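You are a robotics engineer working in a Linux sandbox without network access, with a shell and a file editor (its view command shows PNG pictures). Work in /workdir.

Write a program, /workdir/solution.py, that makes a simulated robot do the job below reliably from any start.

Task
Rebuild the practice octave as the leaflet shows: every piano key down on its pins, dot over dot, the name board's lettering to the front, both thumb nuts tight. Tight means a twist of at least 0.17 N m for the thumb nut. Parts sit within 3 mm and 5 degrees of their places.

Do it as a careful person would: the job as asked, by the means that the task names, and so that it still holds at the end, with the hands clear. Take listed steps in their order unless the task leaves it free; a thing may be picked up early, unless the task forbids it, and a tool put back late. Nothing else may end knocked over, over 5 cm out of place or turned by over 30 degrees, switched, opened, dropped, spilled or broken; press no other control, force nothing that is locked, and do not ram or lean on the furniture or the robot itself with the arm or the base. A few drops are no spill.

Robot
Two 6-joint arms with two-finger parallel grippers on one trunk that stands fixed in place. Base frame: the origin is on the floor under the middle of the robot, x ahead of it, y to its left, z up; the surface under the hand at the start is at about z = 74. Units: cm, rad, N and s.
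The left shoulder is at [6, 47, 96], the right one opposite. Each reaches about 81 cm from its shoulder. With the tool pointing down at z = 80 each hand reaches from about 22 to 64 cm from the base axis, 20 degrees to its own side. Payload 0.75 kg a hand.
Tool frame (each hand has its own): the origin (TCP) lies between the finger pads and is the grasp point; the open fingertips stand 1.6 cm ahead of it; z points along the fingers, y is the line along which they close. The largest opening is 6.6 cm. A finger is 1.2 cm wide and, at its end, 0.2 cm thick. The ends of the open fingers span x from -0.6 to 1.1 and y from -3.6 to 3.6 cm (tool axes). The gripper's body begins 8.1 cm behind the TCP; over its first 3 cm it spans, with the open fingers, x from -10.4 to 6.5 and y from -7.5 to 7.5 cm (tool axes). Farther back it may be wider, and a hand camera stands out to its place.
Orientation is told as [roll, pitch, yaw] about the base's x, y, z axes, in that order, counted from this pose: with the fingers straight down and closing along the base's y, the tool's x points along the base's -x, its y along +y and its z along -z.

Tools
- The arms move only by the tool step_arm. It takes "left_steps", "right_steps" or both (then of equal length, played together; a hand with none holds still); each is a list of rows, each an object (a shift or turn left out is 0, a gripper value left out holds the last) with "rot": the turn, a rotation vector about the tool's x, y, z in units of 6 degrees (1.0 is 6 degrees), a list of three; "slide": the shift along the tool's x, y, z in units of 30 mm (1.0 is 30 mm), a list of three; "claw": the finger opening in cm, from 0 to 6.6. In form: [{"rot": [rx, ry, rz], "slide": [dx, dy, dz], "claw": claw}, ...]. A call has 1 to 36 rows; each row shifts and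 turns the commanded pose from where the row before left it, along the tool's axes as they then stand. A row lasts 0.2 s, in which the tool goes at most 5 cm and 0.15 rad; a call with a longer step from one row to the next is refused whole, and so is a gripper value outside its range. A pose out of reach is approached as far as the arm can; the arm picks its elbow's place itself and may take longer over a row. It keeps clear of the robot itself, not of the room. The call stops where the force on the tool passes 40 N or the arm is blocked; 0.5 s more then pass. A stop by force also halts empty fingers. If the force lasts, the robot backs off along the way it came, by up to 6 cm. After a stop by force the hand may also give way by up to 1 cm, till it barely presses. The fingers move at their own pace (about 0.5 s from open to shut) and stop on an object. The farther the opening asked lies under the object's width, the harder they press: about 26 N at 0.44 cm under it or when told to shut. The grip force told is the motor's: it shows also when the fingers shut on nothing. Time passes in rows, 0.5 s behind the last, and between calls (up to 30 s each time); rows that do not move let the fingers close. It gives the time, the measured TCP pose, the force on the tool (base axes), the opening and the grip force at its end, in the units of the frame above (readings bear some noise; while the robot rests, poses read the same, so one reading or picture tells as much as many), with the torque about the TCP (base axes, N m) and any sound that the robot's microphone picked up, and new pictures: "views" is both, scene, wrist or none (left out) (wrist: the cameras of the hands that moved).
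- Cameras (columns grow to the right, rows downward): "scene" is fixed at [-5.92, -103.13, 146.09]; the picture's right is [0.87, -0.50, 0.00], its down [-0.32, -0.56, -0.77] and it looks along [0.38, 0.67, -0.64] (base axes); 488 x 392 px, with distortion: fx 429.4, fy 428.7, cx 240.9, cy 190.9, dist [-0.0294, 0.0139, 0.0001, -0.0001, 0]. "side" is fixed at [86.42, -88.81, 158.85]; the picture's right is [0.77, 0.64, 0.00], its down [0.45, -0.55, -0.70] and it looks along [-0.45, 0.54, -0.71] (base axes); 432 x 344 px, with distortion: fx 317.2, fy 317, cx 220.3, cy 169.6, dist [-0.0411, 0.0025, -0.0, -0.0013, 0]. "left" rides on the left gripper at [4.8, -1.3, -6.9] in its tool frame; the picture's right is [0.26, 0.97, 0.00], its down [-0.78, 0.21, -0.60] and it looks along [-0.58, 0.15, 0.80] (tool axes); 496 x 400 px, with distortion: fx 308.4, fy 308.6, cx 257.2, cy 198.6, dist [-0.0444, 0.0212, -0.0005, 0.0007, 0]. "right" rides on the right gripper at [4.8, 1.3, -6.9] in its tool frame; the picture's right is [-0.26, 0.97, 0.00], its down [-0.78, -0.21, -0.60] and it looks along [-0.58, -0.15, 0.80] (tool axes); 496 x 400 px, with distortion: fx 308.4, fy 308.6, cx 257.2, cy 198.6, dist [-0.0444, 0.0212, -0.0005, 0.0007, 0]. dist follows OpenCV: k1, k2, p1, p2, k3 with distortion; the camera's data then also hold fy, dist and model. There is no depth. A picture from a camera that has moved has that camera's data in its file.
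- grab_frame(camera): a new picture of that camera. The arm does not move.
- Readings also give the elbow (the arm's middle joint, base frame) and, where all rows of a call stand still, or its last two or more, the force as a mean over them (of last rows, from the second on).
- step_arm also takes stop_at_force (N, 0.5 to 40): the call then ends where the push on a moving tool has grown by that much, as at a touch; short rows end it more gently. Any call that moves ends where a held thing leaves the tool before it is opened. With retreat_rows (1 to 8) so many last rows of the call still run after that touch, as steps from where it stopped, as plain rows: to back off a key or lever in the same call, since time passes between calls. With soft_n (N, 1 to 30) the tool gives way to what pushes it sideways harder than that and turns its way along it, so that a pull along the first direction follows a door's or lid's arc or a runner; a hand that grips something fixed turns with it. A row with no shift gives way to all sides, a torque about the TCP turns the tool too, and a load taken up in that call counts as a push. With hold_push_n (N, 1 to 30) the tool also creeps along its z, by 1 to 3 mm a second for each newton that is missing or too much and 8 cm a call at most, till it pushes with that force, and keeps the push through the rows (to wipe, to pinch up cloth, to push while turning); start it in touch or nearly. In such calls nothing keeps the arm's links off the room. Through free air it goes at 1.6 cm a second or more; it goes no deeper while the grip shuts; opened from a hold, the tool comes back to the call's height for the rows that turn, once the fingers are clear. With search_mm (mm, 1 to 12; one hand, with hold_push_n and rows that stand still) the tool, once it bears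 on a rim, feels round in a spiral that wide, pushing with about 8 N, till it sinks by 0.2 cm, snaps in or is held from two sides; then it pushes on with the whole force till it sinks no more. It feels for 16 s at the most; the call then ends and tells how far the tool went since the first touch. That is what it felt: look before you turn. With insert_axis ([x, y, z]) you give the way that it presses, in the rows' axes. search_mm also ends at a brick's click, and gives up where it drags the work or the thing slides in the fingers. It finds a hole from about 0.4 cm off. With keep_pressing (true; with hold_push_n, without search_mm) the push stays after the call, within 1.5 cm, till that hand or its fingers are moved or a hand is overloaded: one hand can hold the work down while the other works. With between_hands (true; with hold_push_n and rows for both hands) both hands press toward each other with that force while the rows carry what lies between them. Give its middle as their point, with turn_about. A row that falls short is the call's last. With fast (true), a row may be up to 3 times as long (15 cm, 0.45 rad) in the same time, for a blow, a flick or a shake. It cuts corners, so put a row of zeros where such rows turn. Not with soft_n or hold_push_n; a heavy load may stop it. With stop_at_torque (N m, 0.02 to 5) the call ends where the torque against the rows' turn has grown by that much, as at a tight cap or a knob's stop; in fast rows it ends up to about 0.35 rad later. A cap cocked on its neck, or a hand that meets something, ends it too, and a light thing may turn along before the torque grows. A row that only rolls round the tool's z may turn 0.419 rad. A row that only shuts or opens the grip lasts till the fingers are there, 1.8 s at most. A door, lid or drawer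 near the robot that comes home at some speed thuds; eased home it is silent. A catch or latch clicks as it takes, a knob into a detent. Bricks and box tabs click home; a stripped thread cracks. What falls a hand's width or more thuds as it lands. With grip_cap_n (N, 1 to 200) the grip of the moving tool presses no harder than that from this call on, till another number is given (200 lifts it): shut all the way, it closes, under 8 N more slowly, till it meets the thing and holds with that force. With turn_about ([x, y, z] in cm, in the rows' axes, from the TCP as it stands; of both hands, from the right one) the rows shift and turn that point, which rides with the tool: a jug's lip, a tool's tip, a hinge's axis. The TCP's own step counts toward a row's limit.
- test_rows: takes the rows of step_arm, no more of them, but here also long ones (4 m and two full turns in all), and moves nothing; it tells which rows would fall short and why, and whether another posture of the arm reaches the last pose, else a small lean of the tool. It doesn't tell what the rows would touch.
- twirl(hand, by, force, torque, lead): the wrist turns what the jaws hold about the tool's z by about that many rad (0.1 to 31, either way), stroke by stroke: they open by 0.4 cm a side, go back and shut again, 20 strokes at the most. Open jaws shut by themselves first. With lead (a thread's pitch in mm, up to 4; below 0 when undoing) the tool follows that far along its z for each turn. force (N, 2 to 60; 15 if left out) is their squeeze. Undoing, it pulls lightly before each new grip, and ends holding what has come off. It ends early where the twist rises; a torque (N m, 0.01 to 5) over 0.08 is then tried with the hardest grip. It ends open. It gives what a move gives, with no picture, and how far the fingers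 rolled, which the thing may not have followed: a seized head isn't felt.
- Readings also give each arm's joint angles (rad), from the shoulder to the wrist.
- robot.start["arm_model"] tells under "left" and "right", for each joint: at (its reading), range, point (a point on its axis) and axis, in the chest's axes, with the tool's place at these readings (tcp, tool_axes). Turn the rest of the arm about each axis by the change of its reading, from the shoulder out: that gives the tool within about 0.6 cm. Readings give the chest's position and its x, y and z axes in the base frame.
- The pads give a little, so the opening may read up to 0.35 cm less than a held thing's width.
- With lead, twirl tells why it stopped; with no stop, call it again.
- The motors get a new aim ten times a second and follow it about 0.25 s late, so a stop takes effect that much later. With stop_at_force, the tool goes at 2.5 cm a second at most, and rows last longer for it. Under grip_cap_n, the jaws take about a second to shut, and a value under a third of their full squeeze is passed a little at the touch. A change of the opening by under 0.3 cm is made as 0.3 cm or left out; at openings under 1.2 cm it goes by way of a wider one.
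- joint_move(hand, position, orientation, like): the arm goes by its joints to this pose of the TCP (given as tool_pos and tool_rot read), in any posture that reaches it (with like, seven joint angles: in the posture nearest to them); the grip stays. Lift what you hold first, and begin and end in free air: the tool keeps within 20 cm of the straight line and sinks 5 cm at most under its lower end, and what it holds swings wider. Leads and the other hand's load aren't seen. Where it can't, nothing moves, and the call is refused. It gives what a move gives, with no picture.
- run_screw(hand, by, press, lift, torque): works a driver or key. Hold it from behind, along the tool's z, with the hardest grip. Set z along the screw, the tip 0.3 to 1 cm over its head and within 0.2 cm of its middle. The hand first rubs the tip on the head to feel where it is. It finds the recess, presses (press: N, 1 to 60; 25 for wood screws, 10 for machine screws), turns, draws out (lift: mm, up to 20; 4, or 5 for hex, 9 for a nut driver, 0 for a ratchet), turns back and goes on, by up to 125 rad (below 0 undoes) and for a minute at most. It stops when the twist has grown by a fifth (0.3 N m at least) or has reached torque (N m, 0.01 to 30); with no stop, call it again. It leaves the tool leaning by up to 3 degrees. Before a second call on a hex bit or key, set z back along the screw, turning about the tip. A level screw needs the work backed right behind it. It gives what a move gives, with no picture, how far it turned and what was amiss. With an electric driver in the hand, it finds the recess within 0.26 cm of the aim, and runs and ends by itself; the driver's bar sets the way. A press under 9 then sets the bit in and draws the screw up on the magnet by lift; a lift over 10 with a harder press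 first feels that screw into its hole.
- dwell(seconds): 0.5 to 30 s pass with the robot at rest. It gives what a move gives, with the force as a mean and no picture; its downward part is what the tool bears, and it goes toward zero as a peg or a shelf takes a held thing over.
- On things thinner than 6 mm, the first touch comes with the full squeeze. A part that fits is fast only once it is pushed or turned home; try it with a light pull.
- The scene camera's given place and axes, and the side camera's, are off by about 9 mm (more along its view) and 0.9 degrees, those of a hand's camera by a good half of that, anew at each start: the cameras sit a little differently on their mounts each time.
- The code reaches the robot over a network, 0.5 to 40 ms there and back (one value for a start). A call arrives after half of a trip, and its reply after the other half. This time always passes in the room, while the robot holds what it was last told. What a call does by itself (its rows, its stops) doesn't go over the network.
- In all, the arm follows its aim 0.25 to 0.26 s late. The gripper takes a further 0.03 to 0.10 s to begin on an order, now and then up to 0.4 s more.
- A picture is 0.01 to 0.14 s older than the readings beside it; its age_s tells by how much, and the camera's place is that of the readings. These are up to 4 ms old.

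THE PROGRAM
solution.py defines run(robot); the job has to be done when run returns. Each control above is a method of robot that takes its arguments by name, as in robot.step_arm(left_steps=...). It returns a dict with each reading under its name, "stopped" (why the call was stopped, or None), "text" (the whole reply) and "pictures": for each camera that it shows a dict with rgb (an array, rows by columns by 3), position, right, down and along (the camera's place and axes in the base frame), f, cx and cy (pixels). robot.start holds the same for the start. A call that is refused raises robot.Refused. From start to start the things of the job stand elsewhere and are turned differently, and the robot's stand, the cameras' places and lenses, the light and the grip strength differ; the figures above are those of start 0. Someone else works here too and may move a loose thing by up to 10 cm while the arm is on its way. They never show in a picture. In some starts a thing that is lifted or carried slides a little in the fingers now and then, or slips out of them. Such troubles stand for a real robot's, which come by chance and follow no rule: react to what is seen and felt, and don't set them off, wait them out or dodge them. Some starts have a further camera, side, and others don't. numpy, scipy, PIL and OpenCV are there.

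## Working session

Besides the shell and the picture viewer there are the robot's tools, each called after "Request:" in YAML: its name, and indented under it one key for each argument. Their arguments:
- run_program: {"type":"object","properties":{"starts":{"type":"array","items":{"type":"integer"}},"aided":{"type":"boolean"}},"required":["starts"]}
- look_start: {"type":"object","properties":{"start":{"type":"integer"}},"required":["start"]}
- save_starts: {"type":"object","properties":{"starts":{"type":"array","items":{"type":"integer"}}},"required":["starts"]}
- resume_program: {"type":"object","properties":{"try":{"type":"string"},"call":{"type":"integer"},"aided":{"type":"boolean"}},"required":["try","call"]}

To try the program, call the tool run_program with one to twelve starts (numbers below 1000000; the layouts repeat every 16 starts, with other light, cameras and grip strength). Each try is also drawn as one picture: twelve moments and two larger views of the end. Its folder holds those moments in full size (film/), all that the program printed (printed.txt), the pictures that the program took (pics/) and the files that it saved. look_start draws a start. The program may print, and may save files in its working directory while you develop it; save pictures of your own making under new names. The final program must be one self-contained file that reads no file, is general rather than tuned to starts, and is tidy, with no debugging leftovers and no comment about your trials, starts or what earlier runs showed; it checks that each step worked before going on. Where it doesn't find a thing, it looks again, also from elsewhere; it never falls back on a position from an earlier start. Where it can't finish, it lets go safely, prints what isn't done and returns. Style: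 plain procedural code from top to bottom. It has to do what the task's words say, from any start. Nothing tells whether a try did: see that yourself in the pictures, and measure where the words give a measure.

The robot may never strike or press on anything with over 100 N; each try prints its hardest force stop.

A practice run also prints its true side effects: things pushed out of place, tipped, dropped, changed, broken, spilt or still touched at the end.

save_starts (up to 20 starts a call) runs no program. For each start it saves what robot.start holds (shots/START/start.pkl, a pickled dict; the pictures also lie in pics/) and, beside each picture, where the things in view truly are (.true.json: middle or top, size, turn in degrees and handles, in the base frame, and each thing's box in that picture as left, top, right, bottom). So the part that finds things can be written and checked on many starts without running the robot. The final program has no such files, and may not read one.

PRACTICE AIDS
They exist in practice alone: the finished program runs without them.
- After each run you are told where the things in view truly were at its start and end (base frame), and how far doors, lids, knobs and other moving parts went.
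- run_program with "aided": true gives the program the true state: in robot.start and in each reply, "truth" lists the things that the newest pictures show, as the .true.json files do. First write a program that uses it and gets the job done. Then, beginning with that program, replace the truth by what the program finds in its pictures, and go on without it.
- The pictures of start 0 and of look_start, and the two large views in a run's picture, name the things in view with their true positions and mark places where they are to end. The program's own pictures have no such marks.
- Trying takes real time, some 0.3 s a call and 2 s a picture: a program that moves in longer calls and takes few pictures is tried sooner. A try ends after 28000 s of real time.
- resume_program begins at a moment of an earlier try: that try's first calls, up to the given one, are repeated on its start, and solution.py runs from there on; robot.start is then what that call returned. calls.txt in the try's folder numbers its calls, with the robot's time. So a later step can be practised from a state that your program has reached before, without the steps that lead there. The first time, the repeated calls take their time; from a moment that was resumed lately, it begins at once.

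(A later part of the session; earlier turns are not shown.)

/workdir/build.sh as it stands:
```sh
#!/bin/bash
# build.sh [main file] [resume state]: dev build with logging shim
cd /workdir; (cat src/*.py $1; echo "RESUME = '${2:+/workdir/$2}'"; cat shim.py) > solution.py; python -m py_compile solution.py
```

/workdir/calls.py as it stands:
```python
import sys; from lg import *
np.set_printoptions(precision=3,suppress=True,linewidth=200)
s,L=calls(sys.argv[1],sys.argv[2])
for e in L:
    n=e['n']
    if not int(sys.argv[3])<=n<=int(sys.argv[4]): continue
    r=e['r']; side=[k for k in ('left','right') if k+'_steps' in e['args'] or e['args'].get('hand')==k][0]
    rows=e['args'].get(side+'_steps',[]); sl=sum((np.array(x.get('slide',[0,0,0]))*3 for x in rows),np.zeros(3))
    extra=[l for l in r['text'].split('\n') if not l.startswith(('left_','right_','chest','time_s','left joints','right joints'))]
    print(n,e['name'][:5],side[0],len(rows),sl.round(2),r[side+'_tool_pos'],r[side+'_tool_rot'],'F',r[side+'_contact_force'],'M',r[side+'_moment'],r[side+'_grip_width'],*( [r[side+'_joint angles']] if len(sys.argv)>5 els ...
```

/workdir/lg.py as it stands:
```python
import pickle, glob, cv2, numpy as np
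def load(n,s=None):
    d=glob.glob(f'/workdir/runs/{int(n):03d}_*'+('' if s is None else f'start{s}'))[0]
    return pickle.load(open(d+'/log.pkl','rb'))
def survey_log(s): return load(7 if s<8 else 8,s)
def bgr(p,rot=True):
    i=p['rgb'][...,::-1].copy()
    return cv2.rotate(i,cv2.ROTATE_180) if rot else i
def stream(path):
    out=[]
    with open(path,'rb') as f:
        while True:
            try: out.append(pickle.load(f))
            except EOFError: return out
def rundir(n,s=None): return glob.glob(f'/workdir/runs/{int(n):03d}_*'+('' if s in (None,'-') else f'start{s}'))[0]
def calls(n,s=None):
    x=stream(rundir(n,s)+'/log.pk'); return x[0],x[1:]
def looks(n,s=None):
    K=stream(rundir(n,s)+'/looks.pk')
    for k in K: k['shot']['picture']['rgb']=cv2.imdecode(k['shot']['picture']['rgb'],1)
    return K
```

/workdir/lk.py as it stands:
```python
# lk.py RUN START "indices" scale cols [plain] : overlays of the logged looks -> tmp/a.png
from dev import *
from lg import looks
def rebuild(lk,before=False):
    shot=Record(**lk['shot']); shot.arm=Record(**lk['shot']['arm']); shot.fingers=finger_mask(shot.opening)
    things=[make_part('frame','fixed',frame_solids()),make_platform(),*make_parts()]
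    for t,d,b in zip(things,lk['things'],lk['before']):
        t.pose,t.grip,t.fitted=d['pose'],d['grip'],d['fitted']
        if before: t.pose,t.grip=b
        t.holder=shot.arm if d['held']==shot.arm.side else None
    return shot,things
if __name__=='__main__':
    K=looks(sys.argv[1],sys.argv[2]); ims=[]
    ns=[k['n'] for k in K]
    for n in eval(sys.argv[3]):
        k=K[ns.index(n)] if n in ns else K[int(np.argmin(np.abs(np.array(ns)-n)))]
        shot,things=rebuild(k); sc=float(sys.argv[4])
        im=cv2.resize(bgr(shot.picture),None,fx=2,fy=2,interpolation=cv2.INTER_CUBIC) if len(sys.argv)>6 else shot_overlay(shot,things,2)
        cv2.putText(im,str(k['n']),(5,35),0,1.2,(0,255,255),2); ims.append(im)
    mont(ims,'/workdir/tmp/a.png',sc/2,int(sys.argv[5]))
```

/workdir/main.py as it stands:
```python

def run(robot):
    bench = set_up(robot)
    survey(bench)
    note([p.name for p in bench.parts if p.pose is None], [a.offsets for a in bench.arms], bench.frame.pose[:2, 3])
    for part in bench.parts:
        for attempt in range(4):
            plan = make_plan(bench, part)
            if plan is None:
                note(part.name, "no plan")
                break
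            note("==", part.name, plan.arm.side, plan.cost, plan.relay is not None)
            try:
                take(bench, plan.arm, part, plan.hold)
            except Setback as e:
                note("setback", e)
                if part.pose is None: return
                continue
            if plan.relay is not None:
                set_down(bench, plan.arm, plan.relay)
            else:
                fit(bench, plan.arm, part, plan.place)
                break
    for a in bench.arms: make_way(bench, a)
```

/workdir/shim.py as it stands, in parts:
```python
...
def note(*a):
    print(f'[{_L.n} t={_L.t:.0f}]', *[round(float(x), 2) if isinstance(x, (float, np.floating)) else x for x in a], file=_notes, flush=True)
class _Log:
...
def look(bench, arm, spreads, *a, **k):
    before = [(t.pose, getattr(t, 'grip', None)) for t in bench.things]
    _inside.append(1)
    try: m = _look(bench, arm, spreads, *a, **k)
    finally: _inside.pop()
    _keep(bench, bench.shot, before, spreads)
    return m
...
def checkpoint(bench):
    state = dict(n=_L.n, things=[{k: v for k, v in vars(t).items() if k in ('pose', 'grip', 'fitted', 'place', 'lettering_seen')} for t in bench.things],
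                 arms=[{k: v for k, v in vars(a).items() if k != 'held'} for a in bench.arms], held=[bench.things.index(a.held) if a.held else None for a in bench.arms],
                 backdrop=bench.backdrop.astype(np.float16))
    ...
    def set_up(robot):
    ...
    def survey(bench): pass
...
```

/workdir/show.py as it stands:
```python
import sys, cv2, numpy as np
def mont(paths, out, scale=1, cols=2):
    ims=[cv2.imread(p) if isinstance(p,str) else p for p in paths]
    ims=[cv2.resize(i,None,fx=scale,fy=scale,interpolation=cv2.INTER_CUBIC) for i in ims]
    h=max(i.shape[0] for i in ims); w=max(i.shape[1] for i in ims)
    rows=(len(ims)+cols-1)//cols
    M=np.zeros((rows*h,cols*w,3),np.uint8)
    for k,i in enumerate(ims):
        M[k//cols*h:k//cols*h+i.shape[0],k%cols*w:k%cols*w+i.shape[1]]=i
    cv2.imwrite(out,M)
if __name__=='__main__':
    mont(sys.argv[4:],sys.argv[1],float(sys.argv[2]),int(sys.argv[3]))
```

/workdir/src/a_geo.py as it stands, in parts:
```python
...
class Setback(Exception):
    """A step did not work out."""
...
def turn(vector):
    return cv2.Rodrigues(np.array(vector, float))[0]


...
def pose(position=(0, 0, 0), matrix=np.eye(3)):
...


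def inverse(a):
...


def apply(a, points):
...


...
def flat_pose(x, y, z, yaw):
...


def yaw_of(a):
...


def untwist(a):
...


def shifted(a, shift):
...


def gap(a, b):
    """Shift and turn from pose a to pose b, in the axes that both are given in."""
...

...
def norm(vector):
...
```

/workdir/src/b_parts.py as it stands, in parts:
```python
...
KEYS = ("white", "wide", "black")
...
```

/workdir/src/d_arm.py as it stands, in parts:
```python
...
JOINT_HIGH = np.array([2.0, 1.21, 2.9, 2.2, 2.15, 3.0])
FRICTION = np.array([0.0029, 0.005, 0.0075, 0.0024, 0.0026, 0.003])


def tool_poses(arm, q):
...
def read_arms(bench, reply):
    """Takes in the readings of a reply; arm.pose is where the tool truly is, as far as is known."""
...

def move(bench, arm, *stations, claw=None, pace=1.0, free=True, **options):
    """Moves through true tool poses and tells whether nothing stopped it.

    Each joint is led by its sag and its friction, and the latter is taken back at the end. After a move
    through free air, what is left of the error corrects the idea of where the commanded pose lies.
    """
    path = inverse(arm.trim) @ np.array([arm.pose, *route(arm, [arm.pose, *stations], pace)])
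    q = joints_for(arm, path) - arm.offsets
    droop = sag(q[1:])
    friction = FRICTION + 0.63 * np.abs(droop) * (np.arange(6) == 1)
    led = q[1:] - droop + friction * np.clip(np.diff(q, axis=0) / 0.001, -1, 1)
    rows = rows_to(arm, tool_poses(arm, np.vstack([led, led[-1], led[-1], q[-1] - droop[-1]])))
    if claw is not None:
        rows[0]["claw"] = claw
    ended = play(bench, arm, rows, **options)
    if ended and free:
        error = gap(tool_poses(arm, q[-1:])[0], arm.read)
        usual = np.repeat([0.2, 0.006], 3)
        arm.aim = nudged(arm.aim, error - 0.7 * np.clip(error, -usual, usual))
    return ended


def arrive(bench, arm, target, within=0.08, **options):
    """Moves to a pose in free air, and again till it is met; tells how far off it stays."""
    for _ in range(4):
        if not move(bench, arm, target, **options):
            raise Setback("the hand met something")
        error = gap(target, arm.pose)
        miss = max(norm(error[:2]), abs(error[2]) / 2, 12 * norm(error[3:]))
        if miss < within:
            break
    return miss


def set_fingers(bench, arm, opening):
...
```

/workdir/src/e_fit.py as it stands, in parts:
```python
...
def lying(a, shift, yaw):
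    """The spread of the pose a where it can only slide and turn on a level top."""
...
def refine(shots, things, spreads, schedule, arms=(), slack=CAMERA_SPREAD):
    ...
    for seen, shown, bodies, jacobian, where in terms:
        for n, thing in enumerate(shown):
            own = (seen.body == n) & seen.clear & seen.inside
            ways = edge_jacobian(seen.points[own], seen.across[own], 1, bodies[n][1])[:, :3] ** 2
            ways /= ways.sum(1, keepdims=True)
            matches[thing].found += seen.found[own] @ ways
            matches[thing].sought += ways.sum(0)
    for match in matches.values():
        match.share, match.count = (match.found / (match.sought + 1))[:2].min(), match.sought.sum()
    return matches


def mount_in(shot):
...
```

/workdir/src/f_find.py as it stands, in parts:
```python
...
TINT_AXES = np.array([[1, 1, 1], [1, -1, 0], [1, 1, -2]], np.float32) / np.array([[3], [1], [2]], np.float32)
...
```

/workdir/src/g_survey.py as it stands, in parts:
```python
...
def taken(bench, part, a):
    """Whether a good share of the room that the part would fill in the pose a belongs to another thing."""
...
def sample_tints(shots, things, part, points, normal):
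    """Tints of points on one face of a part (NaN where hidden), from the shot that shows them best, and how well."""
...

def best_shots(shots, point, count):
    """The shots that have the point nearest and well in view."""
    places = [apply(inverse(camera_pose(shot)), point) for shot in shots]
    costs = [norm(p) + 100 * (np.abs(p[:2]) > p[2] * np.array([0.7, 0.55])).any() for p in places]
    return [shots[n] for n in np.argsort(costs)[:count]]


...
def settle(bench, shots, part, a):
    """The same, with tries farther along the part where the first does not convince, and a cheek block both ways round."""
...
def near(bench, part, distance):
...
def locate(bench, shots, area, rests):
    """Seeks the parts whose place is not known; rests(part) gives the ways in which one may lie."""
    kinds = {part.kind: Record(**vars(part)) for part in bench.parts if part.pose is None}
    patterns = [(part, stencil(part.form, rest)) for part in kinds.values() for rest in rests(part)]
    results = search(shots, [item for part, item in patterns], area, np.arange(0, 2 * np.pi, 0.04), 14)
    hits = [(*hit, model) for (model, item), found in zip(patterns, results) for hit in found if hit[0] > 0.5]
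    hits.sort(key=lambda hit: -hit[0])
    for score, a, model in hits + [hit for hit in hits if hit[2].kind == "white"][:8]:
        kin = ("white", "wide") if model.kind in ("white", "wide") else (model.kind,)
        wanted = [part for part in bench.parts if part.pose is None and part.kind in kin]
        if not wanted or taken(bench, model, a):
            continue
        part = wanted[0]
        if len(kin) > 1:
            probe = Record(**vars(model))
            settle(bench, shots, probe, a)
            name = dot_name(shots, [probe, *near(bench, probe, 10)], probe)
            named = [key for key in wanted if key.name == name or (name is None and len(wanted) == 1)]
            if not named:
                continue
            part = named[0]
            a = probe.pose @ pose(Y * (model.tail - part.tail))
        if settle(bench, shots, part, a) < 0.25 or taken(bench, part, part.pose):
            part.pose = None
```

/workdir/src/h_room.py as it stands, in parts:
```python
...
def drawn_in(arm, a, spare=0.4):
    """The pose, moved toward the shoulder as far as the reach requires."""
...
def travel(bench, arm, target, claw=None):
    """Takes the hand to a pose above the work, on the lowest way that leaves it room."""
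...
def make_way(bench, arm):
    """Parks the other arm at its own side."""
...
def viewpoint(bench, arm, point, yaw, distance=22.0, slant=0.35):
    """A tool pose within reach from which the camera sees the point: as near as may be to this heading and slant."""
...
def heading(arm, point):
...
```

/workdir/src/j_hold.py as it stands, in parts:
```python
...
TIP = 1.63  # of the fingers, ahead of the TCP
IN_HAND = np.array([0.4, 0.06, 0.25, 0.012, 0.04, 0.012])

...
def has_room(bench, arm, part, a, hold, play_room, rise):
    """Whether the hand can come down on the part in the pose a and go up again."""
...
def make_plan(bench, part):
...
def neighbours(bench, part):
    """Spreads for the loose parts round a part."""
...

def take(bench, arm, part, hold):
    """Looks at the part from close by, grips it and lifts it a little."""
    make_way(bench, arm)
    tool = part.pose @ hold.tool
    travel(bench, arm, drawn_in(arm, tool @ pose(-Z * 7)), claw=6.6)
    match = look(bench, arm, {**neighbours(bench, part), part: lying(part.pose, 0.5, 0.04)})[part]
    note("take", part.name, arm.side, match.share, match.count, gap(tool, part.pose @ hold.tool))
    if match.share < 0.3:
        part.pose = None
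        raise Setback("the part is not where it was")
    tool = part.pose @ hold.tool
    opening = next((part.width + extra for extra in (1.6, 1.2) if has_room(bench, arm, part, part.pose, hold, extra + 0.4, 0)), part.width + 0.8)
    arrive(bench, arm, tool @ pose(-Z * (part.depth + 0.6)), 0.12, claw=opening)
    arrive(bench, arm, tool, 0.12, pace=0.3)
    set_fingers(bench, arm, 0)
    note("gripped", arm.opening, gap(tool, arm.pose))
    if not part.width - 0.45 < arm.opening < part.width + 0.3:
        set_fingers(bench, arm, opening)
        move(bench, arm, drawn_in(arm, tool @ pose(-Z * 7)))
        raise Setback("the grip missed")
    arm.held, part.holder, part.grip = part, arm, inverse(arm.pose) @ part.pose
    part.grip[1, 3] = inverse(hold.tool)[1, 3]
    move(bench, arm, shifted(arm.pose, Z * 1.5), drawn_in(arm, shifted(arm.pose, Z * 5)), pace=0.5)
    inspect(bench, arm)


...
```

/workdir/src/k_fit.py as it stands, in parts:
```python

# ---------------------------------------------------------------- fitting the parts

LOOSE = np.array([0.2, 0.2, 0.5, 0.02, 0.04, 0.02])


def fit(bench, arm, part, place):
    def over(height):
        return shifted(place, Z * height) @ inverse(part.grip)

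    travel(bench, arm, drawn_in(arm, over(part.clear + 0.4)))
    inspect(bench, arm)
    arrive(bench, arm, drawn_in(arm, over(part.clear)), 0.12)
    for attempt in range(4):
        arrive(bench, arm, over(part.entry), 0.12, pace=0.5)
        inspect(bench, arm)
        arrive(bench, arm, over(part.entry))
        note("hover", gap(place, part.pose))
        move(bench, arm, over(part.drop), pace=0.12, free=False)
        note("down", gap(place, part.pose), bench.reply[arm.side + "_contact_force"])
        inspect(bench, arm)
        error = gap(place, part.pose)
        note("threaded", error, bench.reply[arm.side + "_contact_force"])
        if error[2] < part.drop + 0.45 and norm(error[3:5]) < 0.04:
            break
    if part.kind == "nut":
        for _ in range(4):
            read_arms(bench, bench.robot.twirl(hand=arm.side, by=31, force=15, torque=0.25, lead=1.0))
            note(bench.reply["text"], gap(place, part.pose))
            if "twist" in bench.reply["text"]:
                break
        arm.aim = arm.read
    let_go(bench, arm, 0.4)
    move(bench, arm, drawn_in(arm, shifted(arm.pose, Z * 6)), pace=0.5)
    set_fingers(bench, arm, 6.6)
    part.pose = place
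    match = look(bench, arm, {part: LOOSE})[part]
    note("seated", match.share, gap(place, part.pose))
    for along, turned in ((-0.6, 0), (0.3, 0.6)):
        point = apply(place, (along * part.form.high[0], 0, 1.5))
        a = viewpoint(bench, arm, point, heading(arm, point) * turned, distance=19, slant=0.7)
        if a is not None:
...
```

```bash
cd /workdir && python - <<'E'
p='src/d_arm.py'; s=open(p).read()
s=s.replace('''    if ended and free:
        error''','''    if ended and free and bearing(bench, arm) < TOUCH:
        error''')
s=s.replace('''def move(bench, arm, *stations''','''def bearing(bench, arm):
    """How hard the hand bears down on something."""
    return bench.reply[arm.side + "_contact_force"][2]


def move(bench, arm, *stations''')
s=s.replace('''        if not move(bench, arm, target, **options):
            raise Setback("the hand met something")
        error = gap(target, arm.pose)
        miss = max(norm(error[:2]), abs(error[2]) / 2, 12 * norm(error[3:]))''','''        if not move(bench, arm, target, **options) or bearing(bench, arm) > TOUCH:
            raise Setback("the hand met something")
        error = gap(target, arm.pose)
        miss = max(norm(error[:2]), abs(error[2]) / 2.2, 12 * norm(error[3:]))''')
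s=s.replace('''FRICTION = np.array([0.0029, 0.005, 0.0075, 0.0024, 0.0026, 0.003])
''','''FRICTION = np.array([0.0029, 0.005, 0.0075, 0.0024, 0.0026, 0.003])
TOUCH = 4.0  # N; friction alone shows less than this upward
''')
open(p,'w').write(s)
p='src/e_fit.py'; s=open(p).read()
s=s.replace('''        match.share, match.count = (match.found / (match.sought + 1))[:2].min(), match.sought.sum()
''','''        match.share, match.count = (match.found / (match.sought + 1))[:2].min(), match.sought.sum()
        match.overall = match.found.sum() / (match.count + 8)
        match.good = match.overall > 0.27 and ((match.found + 1) / (match.sought + 3))[:2].min() > 0.2
''')
open(p,'w').write(s)
p='src/j_hold.py'; s=open(p).read()
a=s.index('def take(')
s=s[:a]+'''def sight(bench, arm, part):
    """Makes sure that a loose part lies where it is thought to."""
    before = part.pose
    match = look(bench, arm, {**neighbours(bench, part), part: lying(part.pose, 0.4, 0.03)})[part]
    note("sight", part.name, arm.side, match.overall, match.share, match.count, gap(before, part.pose), bench.shot.slack)
    if not match.good:
        part.pose, part.last_seen = None, before
        raise Setback("the part is not where it was")


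def take(bench, arm, part, hold):
    """Looks at the part from close by, grips it and lifts it a little."""
    make_way(bench, arm)
    travel(bench, arm, drawn_in(arm, part.pose @ hold.tool @ pose(-Z * 7)), claw=6.6)
    sight(bench, arm, part)
    opening = part.width + next((extra for extra in (1.6, 1.2) if has_room(bench, arm, part, part.pose, hold, extra + 0.4, 0)), 0.8)
    arrive(bench, arm, drawn_in(arm, part.pose @ hold.tool @ pose(-Z * (part.depth + 0.9)), 0.1), 0.2, claw=opening)
    sight(bench, arm, part)
    tool = part.pose @ hold.tool
    arrive(bench, arm, tool, 0.16, pace=0.3)
    set_fingers(bench, arm, 0)
    note("gripped", arm.opening, gap(tool, arm.pose))
    if not part.width - 0.45 < arm.opening < part.width + 0.3:
        set_fingers(bench, arm, opening)
        raise Setback("the grip missed")
    grip, planned = inverse(arm.pose) @ part.pose, inverse(hold.tool)
    arm.held, part.holder, part.grip = part, arm, squared(grip, planned[1, 3])
    move(bench, arm, shifted(arm.pose, Z * 1.5), drawn_in(arm, shifted(arm.pose, Z * 5)), pace=0.5)
    inspect(bench, arm)


def squared(grip, offset):
    """The pose of a part in the hand once the pads have turned its sides flat against them."""
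    side = Y * np.sign(grip[1, 1])
    if abs(grip[1, 1]) > 0.8:
        grip = pose(grip[:3, 3], turn(np.cross(grip[:3, 1], side)) @ grip[:3, :3])
    return shifted(grip, Y * (offset - grip[1, 3]))


def inspect(bench, arm, spreads=None):
    """Measures how the part lies in the hand."""
    part = arm.held
    if arm.opening < part.width - 0.5:
        arm.held = part.holder = part.pose = None
        raise Setback("the part slipped out of the hand")
    before = part.grip
    matches = look(bench, arm, {**(spreads or {}), part: IN_HAND})
    note("inspect", matches[part].overall, matches[part].share, matches[part].count, matches[bench.frame].overall, matches[bench.frame].count, untwist(inverse(before) @ part.grip), bench.shot.slack)
    return matches


def let_go(bench, arm, extra):
    part = arm.held
    arm.held = part.holder = None
    set_fingers(bench, arm, arm.opening + extra)


def set_down(bench, arm, spot):
    part = arm.held
    travel(bench, arm, shifted(spot, Z * 3) @ inverse(part.grip))
    inspect(bench, arm)
    arrive(bench, arm, shifted(spot, Z * 0.7) @ inverse(part.grip), 0.2)
    move(bench, arm, spot @ inverse(part.grip), pace=0.2, free=False)
    note("set down", gap(spot, part.pose), bearing(bench, arm))
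    let_go(bench, arm, 1.2)
    part.pose = flat_pose(*part.pose[:2, 3], spot[2, 3], yaw_of(part.pose))
    move(bench, arm, drawn_in(arm, arm.pose @ pose(-Z * 5)), pace=0.6)
'''
s=s.replace("IN_HAND = np.array([0.4, 0.06, 0.25, 0.012, 0.04, 0.012])","IN_HAND = np.array([0.25, 0.04, 0.15, 0.006, 0.025, 0.006])")
open(p,'w').write(s)
open('src/k_fit.py','w').write('''

# ---------------------------------------------------------------- fitting the parts

LOOSE = np.array([0.2, 0.2, 0.5, 0.02, 0.04, 0.02])


def sidestep(bench, part):
    """A shift that keeps the part off its neighbours till it is down by its pins."""
    y = part.place[1, 3]
    shifts = {"cheek": (-0.8, 0.05 * y, 0), "strip": (-0.8, 0, 0), "white": (0, -0.04 * y, 0), "wide": (0, -0.04 * y, 0)}
    return bench.frame.pose[:3, :3] @ shifts.get(part.kind, (0, 0, 0))


def fit(bench, arm, part, place):
    def over(height, aside=0):
        return shifted(place, Z * height + aside) @ inverse(part.grip)

    aside = sidestep(bench, part)
    travel(bench, arm, drawn_in(arm, over(part.clear + 0.4, aside)))
    inspect(bench, arm)
    if part.clear > part.entry + 1:
        arrive(bench, arm, drawn_in(arm, over(part.clear, aside)), 0.25)
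        arrive(bench, arm, drawn_in(arm, over(part.entry + 0.1, aside), 0.1), 0.25, pace=0.5)
        inspect(bench, arm)
    for attempt in range(5):
        arrive(bench, arm, over(part.entry), 0.12)
        inspect(bench, arm)
        if max(np.abs(gap(shifted(place, Z * part.entry), part.pose)) * [1, 1, 0.4, 12, 12, 12]) > 0.1:
            arrive(bench, arm, over(part.entry), 0.1)
        note("hover", gap(place, part.pose), bearing(bench, arm))
        for height in sorted({max(part.entry - 1.0, part.drop), part.drop}, reverse=True):
            move(bench, arm, over(height), pace=0.12, free=False)
            note("down", gap(place, part.pose), bench.reply[arm.side + "_contact_force"])
            if bearing(bench, arm) > TOUCH:
                break
        inspect(bench, arm)
        error = gap(place, part.pose)
        note("threaded", error, bench.reply[arm.side + "_contact_force"])
        if error[2] < part.drop + 0.45 and norm(error[3:5]) < 0.04:
            break
    if part.kind == "nut":
        checkpoint(bench)
        for _ in range(4):
            read_arms(bench, bench.robot.twirl(hand=arm.side, by=31, force=15, torque=0.25, lead=1.0))
            note(gap(place, part.pose))
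            if "twist" in bench.reply["text"]:
                break
        arm.aim = arm.read
    let_go(bench, arm, 0.4)
    move(bench, arm, drawn_in(arm, shifted(arm.pose, Z * 6)), pace=0.5)
    set_fingers(bench, arm, 6.6)
    for along, turned in ((-0.6, 0), (0.3, 0.6)):
        point = apply(place, (along * part.form.high[0], 0, 1.5))
        a = viewpoint(bench, arm, point, heading(arm, point) * turned, distance=19, slant=0.7)
        if a is not None and (part.kind not in KEYS or turned == 0):
            part.pose = place
            travel(bench, arm, a)
            match = look(bench, arm, {part: LOOSE})[part]
            note("checked", match.overall, match.share, match.count, gap(place, part.pose))
    part.pose = place
    part.fitted = True
''')
open('main.py','w').write('''

def run(robot):
    bench = set_up(robot)
    survey(bench)
    note([p.name for p in bench.parts if p.pose is None], [a.offsets for a in bench.arms], bench.frame.pose[:2, 3])
    for part in bench.parts:
        for attempt in range(4):
            if part.fitted or part.pose is None: break
            checkpoint(bench)
            plan = make_plan(bench, part)
            if plan is None:
                note(part.name, "no plan")
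                break
            note("==", part.name, plan.arm.side, plan.cost, plan.relay is not None)
            try:
                take(bench, plan.arm, part, plan.hold)
            except Setback as e:
                note("setback", e)
                if part.pose is None: return
                continue
            if plan.relay is not None:
                set_down(bench, plan.arm, plan.relay)
            else:
                fit(bench, plan.arm, part, plan.place)
    for a in bench.arms: make_way(bench, a)
''')
E
./build.sh main.py; rm -rf runs/012_start9/log.pkl runs/010*
```

```text
(no output)
```

Request:
run_program:
  starts: [11,7]
  aided: true

```text
start 11: the program ran to its end; ended at 816 s after 481 calls; force stops 0; side effects: none; picture: runs/013_start11/film.png
truly, at the start (base frame, cm): red dot piano key middle [39.0, -41.7, 74.9], turned -89.0 degrees; orange dot piano key middle [37.8, 13.5, 74.9], turned -92.0 degrees; yellow dot piano key middle [36.2, -52.4, 74.9], turned -94.0 degrees; green dot piano key middle [38.5, -3.2, 74.9], turned -96.0 degrees; teal dot piano key middle [42.7, 21.4, 74.9], turned 87.0 degrees; blue dot piano key middle [36.3, -64.4, 74.9], turned -96.0 degrees; purple dot piano key middle [35.3, 6.7, 74.9], turned -90.0 degrees; pink dot piano key middle [39.3, -46.1, 74.9], turned -91.0 degrees; black piano key middle [39.4, 17.2, 75.5], turned -90.0 degrees; black piano key middle [37.4, 3.1, 75.5], turned -90.0 degrees; black piano key middle [49.2, -36.2, 75.5], turned -92.0 degrees; black piano key middle [33.4, -58.3, 75.5], turned -97.0 degrees; black piano key middle [38.0, 27.8, 75.5], turned -90.0 degrees; cheek block middle [58.3, -8.3, 76.2], turned -171.0 degrees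; cheek block middle [62.4, -30.8, 76.2], turned -100.0 degrees; front strip middle [42.3, 33.9, 75.1], turned -174.0 degrees
truly, at the end (base frame, cm): red dot piano key middle [39.6, -11.7, 77.8], turned -90.0 degrees; orange dot piano key middle [39.5, -14.1, 77.8], turned -90.0 degrees; yellow dot piano key middle [39.6, -16.5, 77.8], turned -90.0 degrees; green dot piano key middle [39.6, -18.8, 77.8], turned -90.0 degrees; teal dot piano key middle [39.6, -21.2, 77.8], turned -90.0 degrees; blue dot piano key middle [39.5, -23.5, 77.8], turned -90.0 degrees; purple dot piano key middle [39.6, -25.9, 77.8], turned -90.0 degrees; pink dot piano key middle [39.6, -28.2, 77.8], turned -90.0 degrees; black piano key middle [42.0, -19.6, 78.4], turned -90.0 degrees; black piano key middle [41.9, -22.3, 78.4], turned -90.0 degrees; black piano key middle [42.0, -25.1, 78.4], turned -90.0 degrees; black piano key middle [42.0, -12.7, 78.4], turned -90.0 degrees; black piano key middle [41.9, -15.6, 78.4], turned -90.0 degrees; cheek block middle [32.6, -30.7, 77.9], turned -90.0 degrees; front strip middle [25.8, -20.1, 76.8], turned -90.0 degrees; name board middle [59.1, 17.2, 75.7], turned -85.0 degrees

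start 7: the program ran to its end; ended at 389 s after 223 calls; force stops 0; side effects: none; picture: runs/013_start7/film.png
truly, at the start (base frame, cm): red dot piano key middle [38.0, -36.5, 74.9], turned -90.0 degrees; orange dot piano key middle [35.1, 17.9, 74.9], turned -92.0 degrees; yellow dot piano key middle [39.3, -47.9, 74.9], turned -87.0 degrees; green dot piano key middle [34.2, 2.8, 74.9], turned -91.0 degrees; teal dot piano key middle [37.9, 26.4, 74.9], turned -90.0 degrees; blue dot piano key middle [37.8, -61.7, 74.9], turned -102.0 degrees; purple dot piano key middle [34.7, 11.7, 74.9], turned -95.0 degrees; pink dot piano key middle [38.3, -41.1, 74.9], turned -88.0 degrees; black piano key middle [39.4, 22.2, 75.5], turned -90.0 degrees; black piano key middle [39.4, 6.8, 75.5], turned -90.0 degrees; black piano key middle [37.3, -30.9, 75.5], turned -89.0 degrees; black piano key middle [41.6, -53.6, 75.5], turned -91.0 degrees; black piano key middle [31.7, 36.2, 75.5], turned -86.0 degrees; cheek block middle [61.1, -3.9, 76.2], turned 135.0 degrees; cheek block middle [67.6, -30.5, 76.2], turned 0.0 degrees; front strip middle [55.0, 17.1, 75.1], turned -92.0 degrees
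truly, at the end (base frame, cm): red dot piano key middle [39.6, -6.8, 77.8], turned -90.0 degrees; orange dot piano key middle [39.6, -9.1, 77.8], turned -90.0 degrees; yellow dot piano key middle [39.5, -11.5, 77.8], turned -90.0 degrees; green dot piano key middle [39.5, -13.8, 77.8], turned -90.0 degrees; teal dot piano key middle [39.5, -16.2, 77.8], turned -90.0 degrees; blue dot piano key middle [39.5, -18.5, 77.8], turned -90.0 degrees; purple dot piano key middle [35.4, 12.0, 74.9], turned -93.0 degrees; pink dot piano key middle [38.3, -41.1, 74.9], turned -88.0 degrees; black piano key middle [39.4, 22.2, 75.5], turned -90.0 degrees; black piano key middle [39.4, 6.8, 75.5], turned -90.0 degrees; black piano key middle [37.3, -30.9, 75.5], turned -89.0 degrees; black piano key middle [41.6, -53.6, 75.5], turned -91.0 degrees; black piano key middle [31.7, 36.2, 75.5], turned -86.0 degrees; cheek block middle [61.1, -3.9, 76.2], turned 135.0 degrees; cheek block middle [67.6, -30.5, 76.2], turned 0.0 degrees; front strip middle [55.0, 17.1, 75.1], turned -92.0 degrees
Traceback (most recent call last):
  File "solution.py", line 1485, in run
    try: _run(_L)
         ~~~~^^^^
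  File "solution.py", line 1416, in run
    set_down(bench, plan.arm, plan.relay)
    ~~~~~~~~^^^^^^^^^^^^^^^^^^^^^^^^^^^^^
  File "solution.py", line 1324, in set_down
    travel(bench, arm, shifted(spot, Z * 3) @ inverse(part.grip))
    ~~~~~~^^^^^^^^^^^^^^^^^^^^^^^^^^^^^^^^^^^^^^^^^^^^^^^^^^^^^^^
  File "solution.py", line 1061, in travel
    raise Setback("the hand met something on its way")
<run_path>.Setback: the hand met something on its way
```

```bash
cd /workdir; sed -n '/== cheek/,$p' runs/013_start11/notes.txt | cut -c1-200; echo; sed -n '/== purple/,$p' runs/013_start7/notes.txt | cut -c1-300 | head -12; python calls.py 13 7 215 223 j
```

```text
[396 t=670] == cheek block right 1.5 False
[398 t=676] sight cheek block right 0.7 0.57 76.0 [-0.011 -0.008 -0.     0.    -0.     0.004] [ 0.104 -0.214  0.133 -0.001  0.009  0.001]
[400 t=678] sight cheek block right 0.67 0.55 99.0 [-0.024  0.039 -0.    -0.    -0.     0.002] [ 0.152 -0.157  0.125 -0.     0.01  -0.003]
[402 t=681] gripped 2.32 [-0.015  0.059  0.048  0.    -0.004 -0.   ]
[404 t=683] inspect 0.52 0.52 113.0 0.35 6.0 [ 0.037  0.013 -0.022  0.005 -0.005 -0.001] [ 0.105 -0.04  -0.103  0.001  0.002  0.   ]
[406 t=689] inspect 0.65 0.67 113.0 0.0 0.0 [-0.005  0.014  0.013  0.001  0.006 -0.001] [ 0.219 -0.198  0.135 -0.002  0.     0.   ]
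[409 t=693] inspect 0.55 0.51 99.0 0.36 81.0 [-0.009  0.008 -0.004  0.001  0.    -0.001] [ 0.013 -0.051  0.102  0.003  0.009  0.001]
[412 t=697] inspect 0.58 0.49 70.0 0.35 165.0 [ 0.01   0.006 -0.     0.001 -0.001 -0.001] [ 0.038 -0.033  0.068  0.005  0.006  0.001]
[413 t=699] hover [-0.023 -0.044  1.472 -0.001  0.002  0.003] -2.9
[414 t=701] down [ 0.031 -0.005  0.409 -0.002 -0.002 -0.002] [2.2, 1.3, -1.2]
[415 t=702] down [ 0.025 -0.074  0.172 -0.002  0.002 -0.002] [4.8, 3.8, -2.3]
[416 t=703] inspect 0.58 0.19 17.0 0.45 201.0 [ 0.042  0.002 -0.02  -0.    -0.004  0.   ] [-0.025 -0.03   0.139  0.005  0.01   0.003]
[416 t=703] threaded [-0.005 -0.039  0.138 -0.005 -0.001  0.001] [5.3, 3.1, -2.0]
[421 t=716] checked 0.44 0.41 113.0 [-0.041 -0.09  -0.134 -0.005 -0.01   0.005]
[423 t=719] checked 0.42 0.28 108.0 [ 0.    -0.005 -0.187  0.011 -0.005 -0.004]
[423 t=719] checkpoint
[423 t=719] == cheek block right 0.0 False
[425 t=724] sight cheek block right 0.59 0.59 82.0 [ 0.068 -0.009 -0.    -0.    -0.     0.003] [ 0.01  -0.123 -0.004  0.002  0.001  0.001]
[427 t=726] sight cheek block right 0.58 0.59 107.0 [ 0.026 -0.023 -0.     0.     0.     0.   ] [-0.023 -0.114  0.041  0.001  0.001  0.001]
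[429 t=729] gripped 2.3 [-0.008  0.028  0.06   0.001  0.001 -0.   ]
[431 t=731] inspect 0.59 0.48 121.0 0.0 0.0 [ 0.027  0.009  0.001 -0.001 -0.001  0.   ] [-0.018 -0.106  0.036  0.001  0.     0.001]
[433 t=736] inspect 0.55 0.56 99.0 0.33 42.0 [-0.045  0.004  0.029 -0.001 -0.004 -0.   ] [-0.06  -0.02  -0.032  0.     0.001  0.001]
[436 t=740] inspect 0.46 0.39 112.0 0.54 138.0 [ 0.038 -0.001 -0.005  0.     0.001  0.001] [-0.013 -0.016 -0.065  0.    -0.001 -0.005]
[438 t=742] inspect 0.59 0.46 110.0 0.55 132.0 [-0.051  0.011  0.039 -0.     0.    -0.   ] [-0.053 -0.017 -0.039  0.001  0.004 -0.004]
[439 t=744] hover [-0.044 -0.003  1.468 -0.003  0.002 -0.001] 0.0
[440 t=745] down [-0.051  0.04   0.537  0.001 -0.     0.   ] [-2.9, -2.2, -1.2]
[441 t=747] down [-0.045  0.051  0.15   0.003  0.002  0.001] [-2.4, -1.8, -2.1]
[442 t=747] inspect 0.54 0.44 111.0 0.56 129.0 [ 0.051 -0.009 -0.034  0.001  0.007  0.001] [-0.041 -0.051 -0.033 -0.002  0.001 -0.004]
[442 t=747] threaded [ 0.004  0.021  0.115  0.001  0.008 -0.001] [-3.2, -1.5, -2.2]
[447 t=754] checked 0.41 0.41 97.0 [-0.041  0.04  -0.012  0.007 -0.005 -0.001]
[449 t=757] checked 0.32 0.21 136.0 [ 0.055 -0.004 -0.054  0.003 -0.004 -0.007]
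[449 t=757] checkpoint
[449 t=757] == front strip left 1.2 False
[452 t=768] sight front strip left 0.45 0.21 109.0 [-0.281 -0.104 -0.     0.     0.     0.004] [-0.01   0.043 -0.06   0.001  0.     0.001]
[454 t=770] sight front strip left 0.35 0.0 135.0 [ 0.015  0.003 -0.     0.     0.    -0.001] [-0.019  0.124 -0.042 -0.001 -0.     0.   ]
[457 t=774] gripped 0.98 [ 0.056 -0.022  0.023 -0.001 -0.     0.002]
[459 t=776] inspect 0.42 0.04 114.0 0.0 0.0 [ 0.005  0.006  0.182 -0.002 -0.004  0.002] [0. 0. 0. 0. 0. 0.]
[461 t=782] inspect 0.31 0.0 112.0 0.37 63.0 [-0.006  0.001 -0.002 -0.    -0.005 -0.   ] [-0.117 -0.153  0.01  -0.004 -0.    -0.002]
[464 t=786] inspect 0.31 0.02 113.0 0.33 23.0 [-0.025  0.015 -0.05  -0.    -0.     0.001] [-0.077 -0.132  0.041 -0.005 -0.001 -0.004]
[468 t=792] inspect 0.33 0.02 112.0 0.46 89.0 [-0.026  0.014 -0.018 -0.001 -0.001  0.   ] [-0.1   -0.132  0.042 -0.003 -0.002 -0.004]
[469 t=794] hover [-0.079  0.022  1.835  0.     0.002 -0.005] -1.0
[470 t=796] down [-0.07   0.018  0.883  0.001  0.001 -0.001] [0.7, -3.6, -2.1]
[471 t=798] down [-0.078 -0.121  0.744 -0.001  0.001 -0.002] [1.3, -3.4, -1.4]
[472 t=798] inspect 0.27 0.03 114.0 0.32 63.0 [ 0.018 -0.002 -0.046 -0.    -0.009 -0.001] [-0.113 -0.093  0.054  0.001 -0.002 -0.003]
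[472 t=798] threaded [-0.014 -0.196  0.727 -0.012 -0.001 -0.003] [3.7, -10.4, -0.5]
[477 t=808] checked 0.61 0.64 99.0 [-0.029 -0.059 -0.034 -0.     0.006  0.   ]
[479 t=811] checked 0.6 0.5 118.0 [ 0.001  0.002 -0.047 -0.001  0.001 -0.002]
[479 t=811] checkpoint
[479 t=811] == name board left 1.5 True
[481 t=816] sight name board left 0.26 0.25 143.0 [ 0.308 -0.161  0.    -0.    -0.     0.001] [-0.112  0.045  0.016  0.003  0.     0.   ]
[481 t=816] setback the part is not where it was
[481 t=816] cpu 69.35

[213 t=372] == purple key left 1.2 True
[216 t=380] sight purple key left 0.49 0.49 147.0 [ 0.014 -0.038 -0.     0.    -0.     0.007] [-0.091 -0.013  0.02  -0.    -0.002  0.003]
[218 t=382] sight purple key left 0.65 0.4 188.0 [ 0.073 -0.004 -0.     0.     0.    -0.002] [-0.119  0.044 -0.046  0.002 -0.003  0.003]
[220 t=385] gripped 1.13 [-0.062 -0.004 -0.088 -0.    -0.    -0.001]
[222 t=388] inspect 0.69 0.52 141.0 0.0 0.0 [-0.037  0.016 -0.084 -0.008  0.004  0.001] [-0.133  0.051 -0.011  0.002 -0.     0.   ]
[223 t=389]    ! stopped in row 4 (left hand): the held thing left the tool; the commanded pose is now the measured one
[223 t=389] Traceback (most recent call last):
  File "solution.py", line 1485, in run
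    try: _run(_L)
         ~~~~^^^^
  File "solution.py", line 1416, in run
    set_down(bench, plan.arm, plan.relay)
215 step_ l 16 [-12.81 -38.63  17.5 ] [39.2, 10.82, 83.38] [-0.057, 0.033, -0.033] F [-4.8, 4.8, -0.8] M [-0.2, -0.1, 0.01] 6.59 [0.801, 0.614, 0.0, 1.435, 0.073, 1.08, 0.735]
216 step_ l 1 [0. 0. 0.] [39.2, 10.81, 83.4] [-0.057, 0.033, -0.031] F [-4.7, 5.6, -1.5] M [-0.16, -0.13, 0.02] 6.59 [0.801, 0.614, 0.0, 1.433, 0.073, 1.08, 0.735]
217 step_ l 5 [-0.25  0.4   4.98] [39.28, 10.93, 78.4] [-0.052, 0.031, -0.019] F [-0.3, 0.8, -0.6] M [0.1, 0.07, 0.0] 2.9 [0.801, 0.7, 0.0, 1.463, 0.073, 0.967, 0.74]
218 step_ l 1 [0. 0. 0.] [39.34, 10.84, 78.4] [-0.056, 0.03, -0.019] F [3.2, -3.6, -0.6] M [0.18, 0.1, -0.02] 2.9 [0.801, 0.7, 0.0, 1.463, 0.075, 0.962, 0.74]
219 step_ l 5 [-0.18  0.14  2.01] [39.39, 10.96, 76.29] [-0.049, 0.03, -0.015] F [-4.2, 3.8, -0.8] M [-0.14, -0.12, 0.0] 2.9 [0.801, 0.744, 0.0, 1.463, 0.07, 0.923, 0.744]
220 step_ l 1 [0. 0. 0.] [39.38, 10.89, 76.32] [-0.053, 0.028, -0.017] F [2.3, -3.5, 0.4] M [0.22, 0.23, -0.07] 1.13 [0.801, 0.744, 0.0, 1.463, 0.073, 0.922, 0.74]
221 step_ l 6 [ 0.21 -0.41 -4.95] [39.3, 10.85, 81.33] [-0.058, 0.031, -0.025] F [-4.0, 4.8, -1.1] M [-0.17, -0.13, 0.02] 1.13 [0.801, 0.648, 0.0, 1.449, 0.073, 1.028, 0.74]
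222 step_ l 1 [0. 0. 0.] [39.31, 10.84, 81.35] [-0.058, 0.031, -0.025] F [-3.6, 4.9, -2.3] M [-0.15, -0.11, 0.03] 1.13 [0.801, 0.648, 0.0, 1.449, 0.073, 1.028, 0.74]
223 step_ l 20 [21.23 10.58 -5.82] [38.17, 10.6, 87.57] [-0.066, 0.03, 0.05] F [-6.5, 6.6, -0.1] M [-0.03, 0.09, 0.0] 0.0 [0.82, 0.525, 0.0, 1.436, 0.073, 1.148, 0.841] stopped in row 4 (left hand): the held thing left the tool; the commanded pose is now the measured one
```

```bash
cd /workdir && python lk.py 13 11 "[452,454,468,472,477,481]" 1.05 3
```

```text
(no output)
```

View /workdir/tmp/a.png

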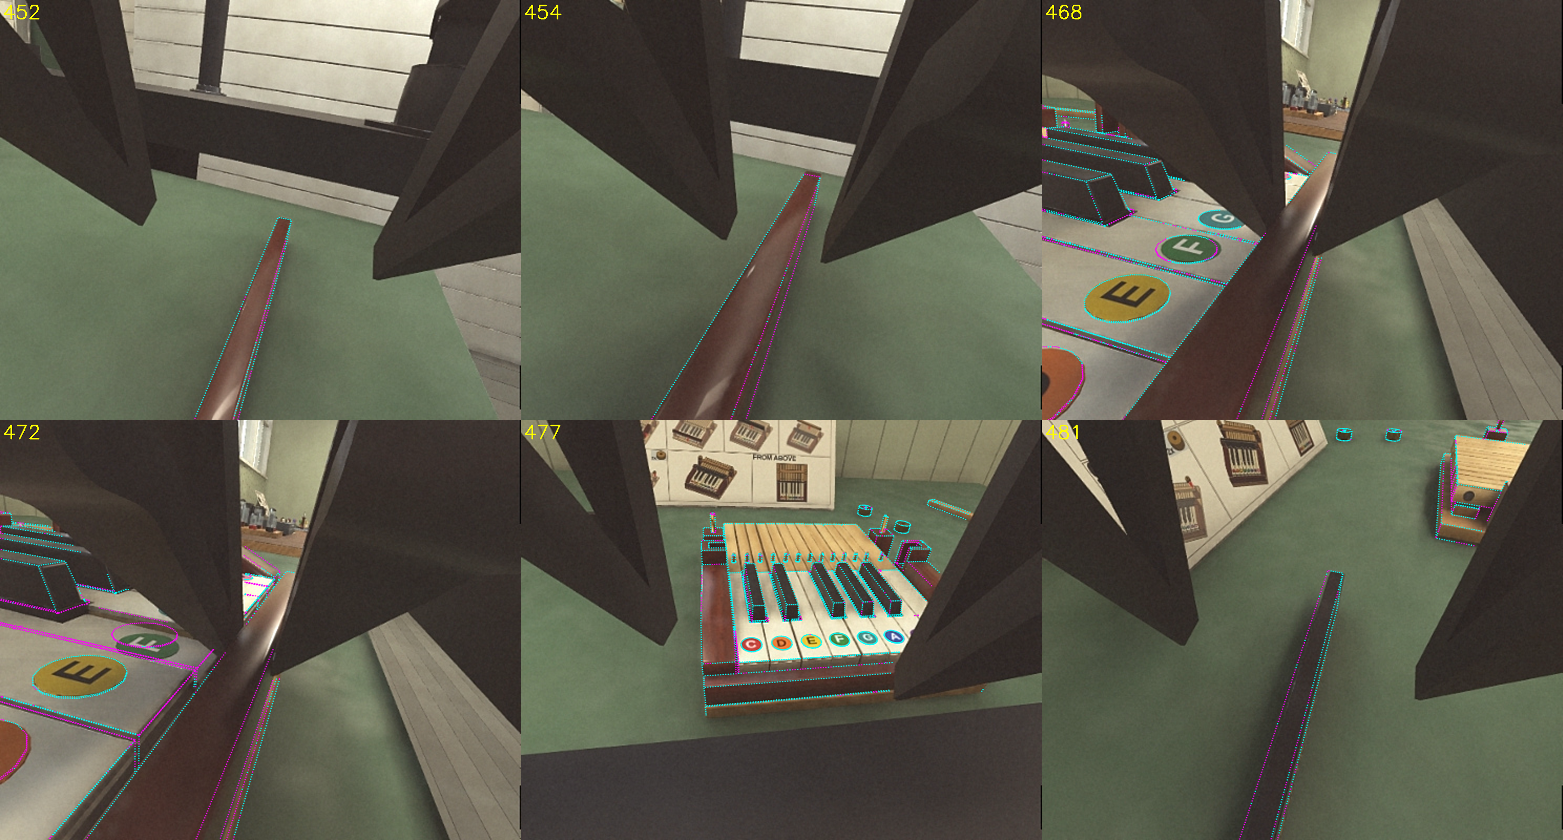

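```bash
cd /workdir && cat > t_letter.py <<'E'
from dev import *
ims=[]
for st in range(16):
    s,bench,shots=pickle.load(open(f'tmp/loc{st}.pkl','rb'))
    part=[p for p in bench.parts if p.kind=='name'][0]; out=[]
    for side in (1,-1):
        xs,zs=np.meshgrid(np.linspace(-8,8,160),np.linspace(3.2,0.2,30))
        pts=np.c_[xs.ravel(),np.full(xs.size,side*0.51),zs.ravel()]
        size,f=sample_tints(shots,bench.things,part,pts,Y*side)
        if f is None: out.append('-'); ims.append(np.zeros((60,320,3),np.uint8)); continue
        f=f.reshape(30,160,3); g=np.nan_to_num(f@np.linalg.inv(TINT_AXES).T,nan=0)
        im=np.clip((np.exp(g)-15)*1.6,0,255).astype(np.uint8)[...,::-1]; ims.append(cv2.resize(im,None,fx=2,fy=2))
        c=f[10:20,35:125].reshape(-1,3)
        out.append((round(size,3),(np.nanpercentile(c,90,axis=0)-np.nanpercentile(c,20,axis=0)).round(2)))
    print(st,part.pose[:2,3].round(0),round(yaw_of(part.pose),2),*out)
mont(ims,'tmp/a.png',1,4)
E
python t_letter.py
```

```text
0 [55.  3.] -1.55 - (np.float64(0.014), array([0.45, 0.05, 0.25], dtype=float32))
1 [60. 20.] 1.62 (np.float64(0.016), array([0.38, 0.05, 0.25], dtype=float32)) -
2 [56. 14.] -1.56 - (np.float64(0.016), array([0.38, 0.05, 0.24], dtype=float32))
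3 [59. 14.] -1.65 - (np.float64(0.016), array([0.43, 0.04, 0.22], dtype=float32))
4 [70. 23.] 1.26 (np.float64(0.012), array([0.34, 0.03, 0.2 ], dtype=float32)) -
5 [64. 11.] 1.12 (np.float64(0.016), array([0.33, 0.03, 0.18], dtype=float32)) -
6 [63. 15.] 1.67 (np.float64(0.017), array([0.36, 0.05, 0.2 ], dtype=float32)) -
7 [61. 17.] 1.3 (np.float64(0.015), array([0.41, 0.05, 0.24], dtype=float32)) -
8 [63. 15.] -1.15 - (np.float64(0.016), array([0.37, 0.04, 0.18], dtype=float32))
9 [64. 17.] 1.56 (np.float64(0.016), array([0.38, 0.04, 0.22], dtype=float32)) -
10 [59. 13.] 1.6 (np.float64(0.016), array([0.37, 0.04, 0.22], dtype=float32)) -
11 [58. 17.] 1.66 (np.float64(0.016), array([0.42, 0.06, 0.27], dtype=float32)) -
12 [57. 21.] -1.41 - (np.float64(0.016), array([0.36, 0.04, 0.22], dtype=float32))
13 [64. 23.] 1.6 (np.float64(0.016), array([0.4 , 0.06, 0.25], dtype=float32)) -
14 [62. 10.] 1.49 (np.float64(0.017), array([0.32, 0.03, 0.18], dtype=float32)) -
15 [61. 14.] 1.55 (np.float64(0.016), array([0.35, 0.05, 0.19], dtype=float32)) -
```

View /workdir/tmp/a.png

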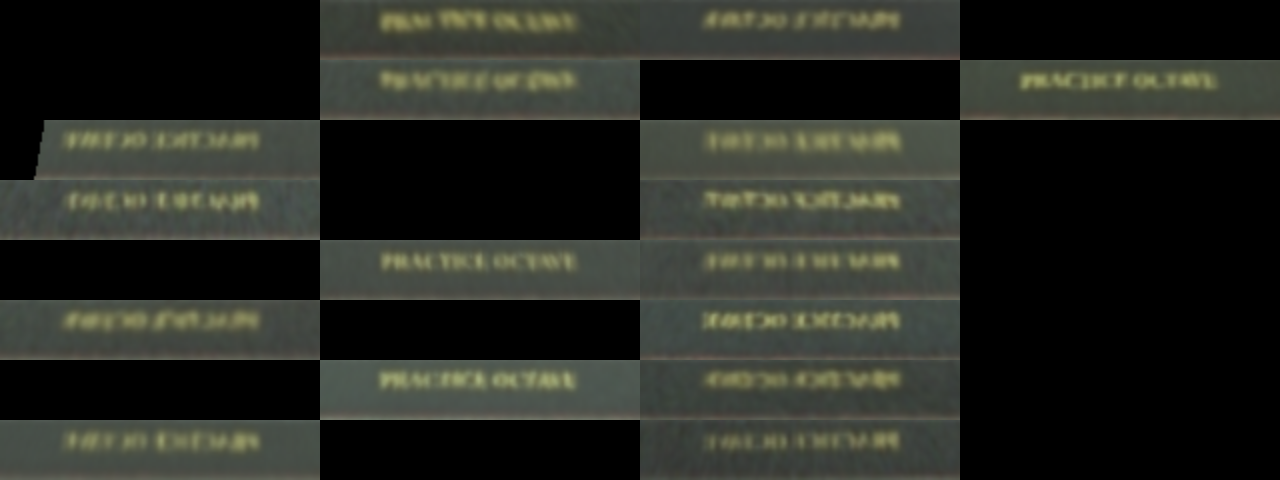

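```bash
cd /workdir && python - <<'E'
p='src/g_survey.py'; s=open(p).read()
s=s.replace('''def best_shots(shots''','''def lettered_side(shots, things, board):
    """On which side of its y axis the name board has its gold lettering: 1, -1, or None where neither side shows."""
    sides = []
    for side in (1, -1):
        points = [(x, side * 0.51, z) for x in np.linspace(-4.5, 4.5, 70) for z in np.linspace(1.2, 2.7, 10)]
        size, found = sample_tints(shots, things, board, points, Y * side)
        if size > 0.006:
            low, high = np.nanpercentile(found[:, 2], (20, 92))
            sides.append((size, side if high - low > 0.1 else -side))
    return max(sides)[1] if sides else None


def best_shots(shots''')
s=s.replace('''        if settle(bench, shots, part, a) < 0.25 or taken(bench, part, part.pose):
            part.pose = None
''','''        if settle(bench, shots, part, a) < 0.25 or taken(bench, part, part.pose):
            part.pose = None
        elif part.kind == "name":
            side = lettered_side(shots, [part, *near(bench, part, 10)], part)
            part.pose = None if side is None else part.pose @ flat_pose(0, 0, 0, np.pi * (side < 0))
''')
open(p,'w').write(s)
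p='src/e_fit.py'; s=open(p).read()
s=s.replace("match.overall > 0.27","match.overall > 0.18")
open(p,'w').write(s)
import pickle,numpy as np
st=pickle.load(open('runs/013_start11/state_479.pkl','rb'))
a=st['things'][2+16]['pose']; print(a)
if a[1,0]<0: st['things'][18]['pose']=a@np.diag([-1,-1,1,1.]); pickle.dump(st,open('runs/013_start11/state_479.pkl','wb'))
E
./build.sh main.py runs/013_start11/state_479.pkl
```

```text
[[ 8.70167742e-02  9.96206846e-01 -5.73501170e-07  5.83492724e+01]
 [-9.96206846e-01  8.70167742e-02  7.55788169e-07  1.74615592e+01]
 [ 8.02825570e-07  5.05559543e-07  1.00000000e+00  7.40000164e+01]
 [ 0.00000000e+00  0.00000000e+00  0.00000000e+00  1.00000000e+00]]
```

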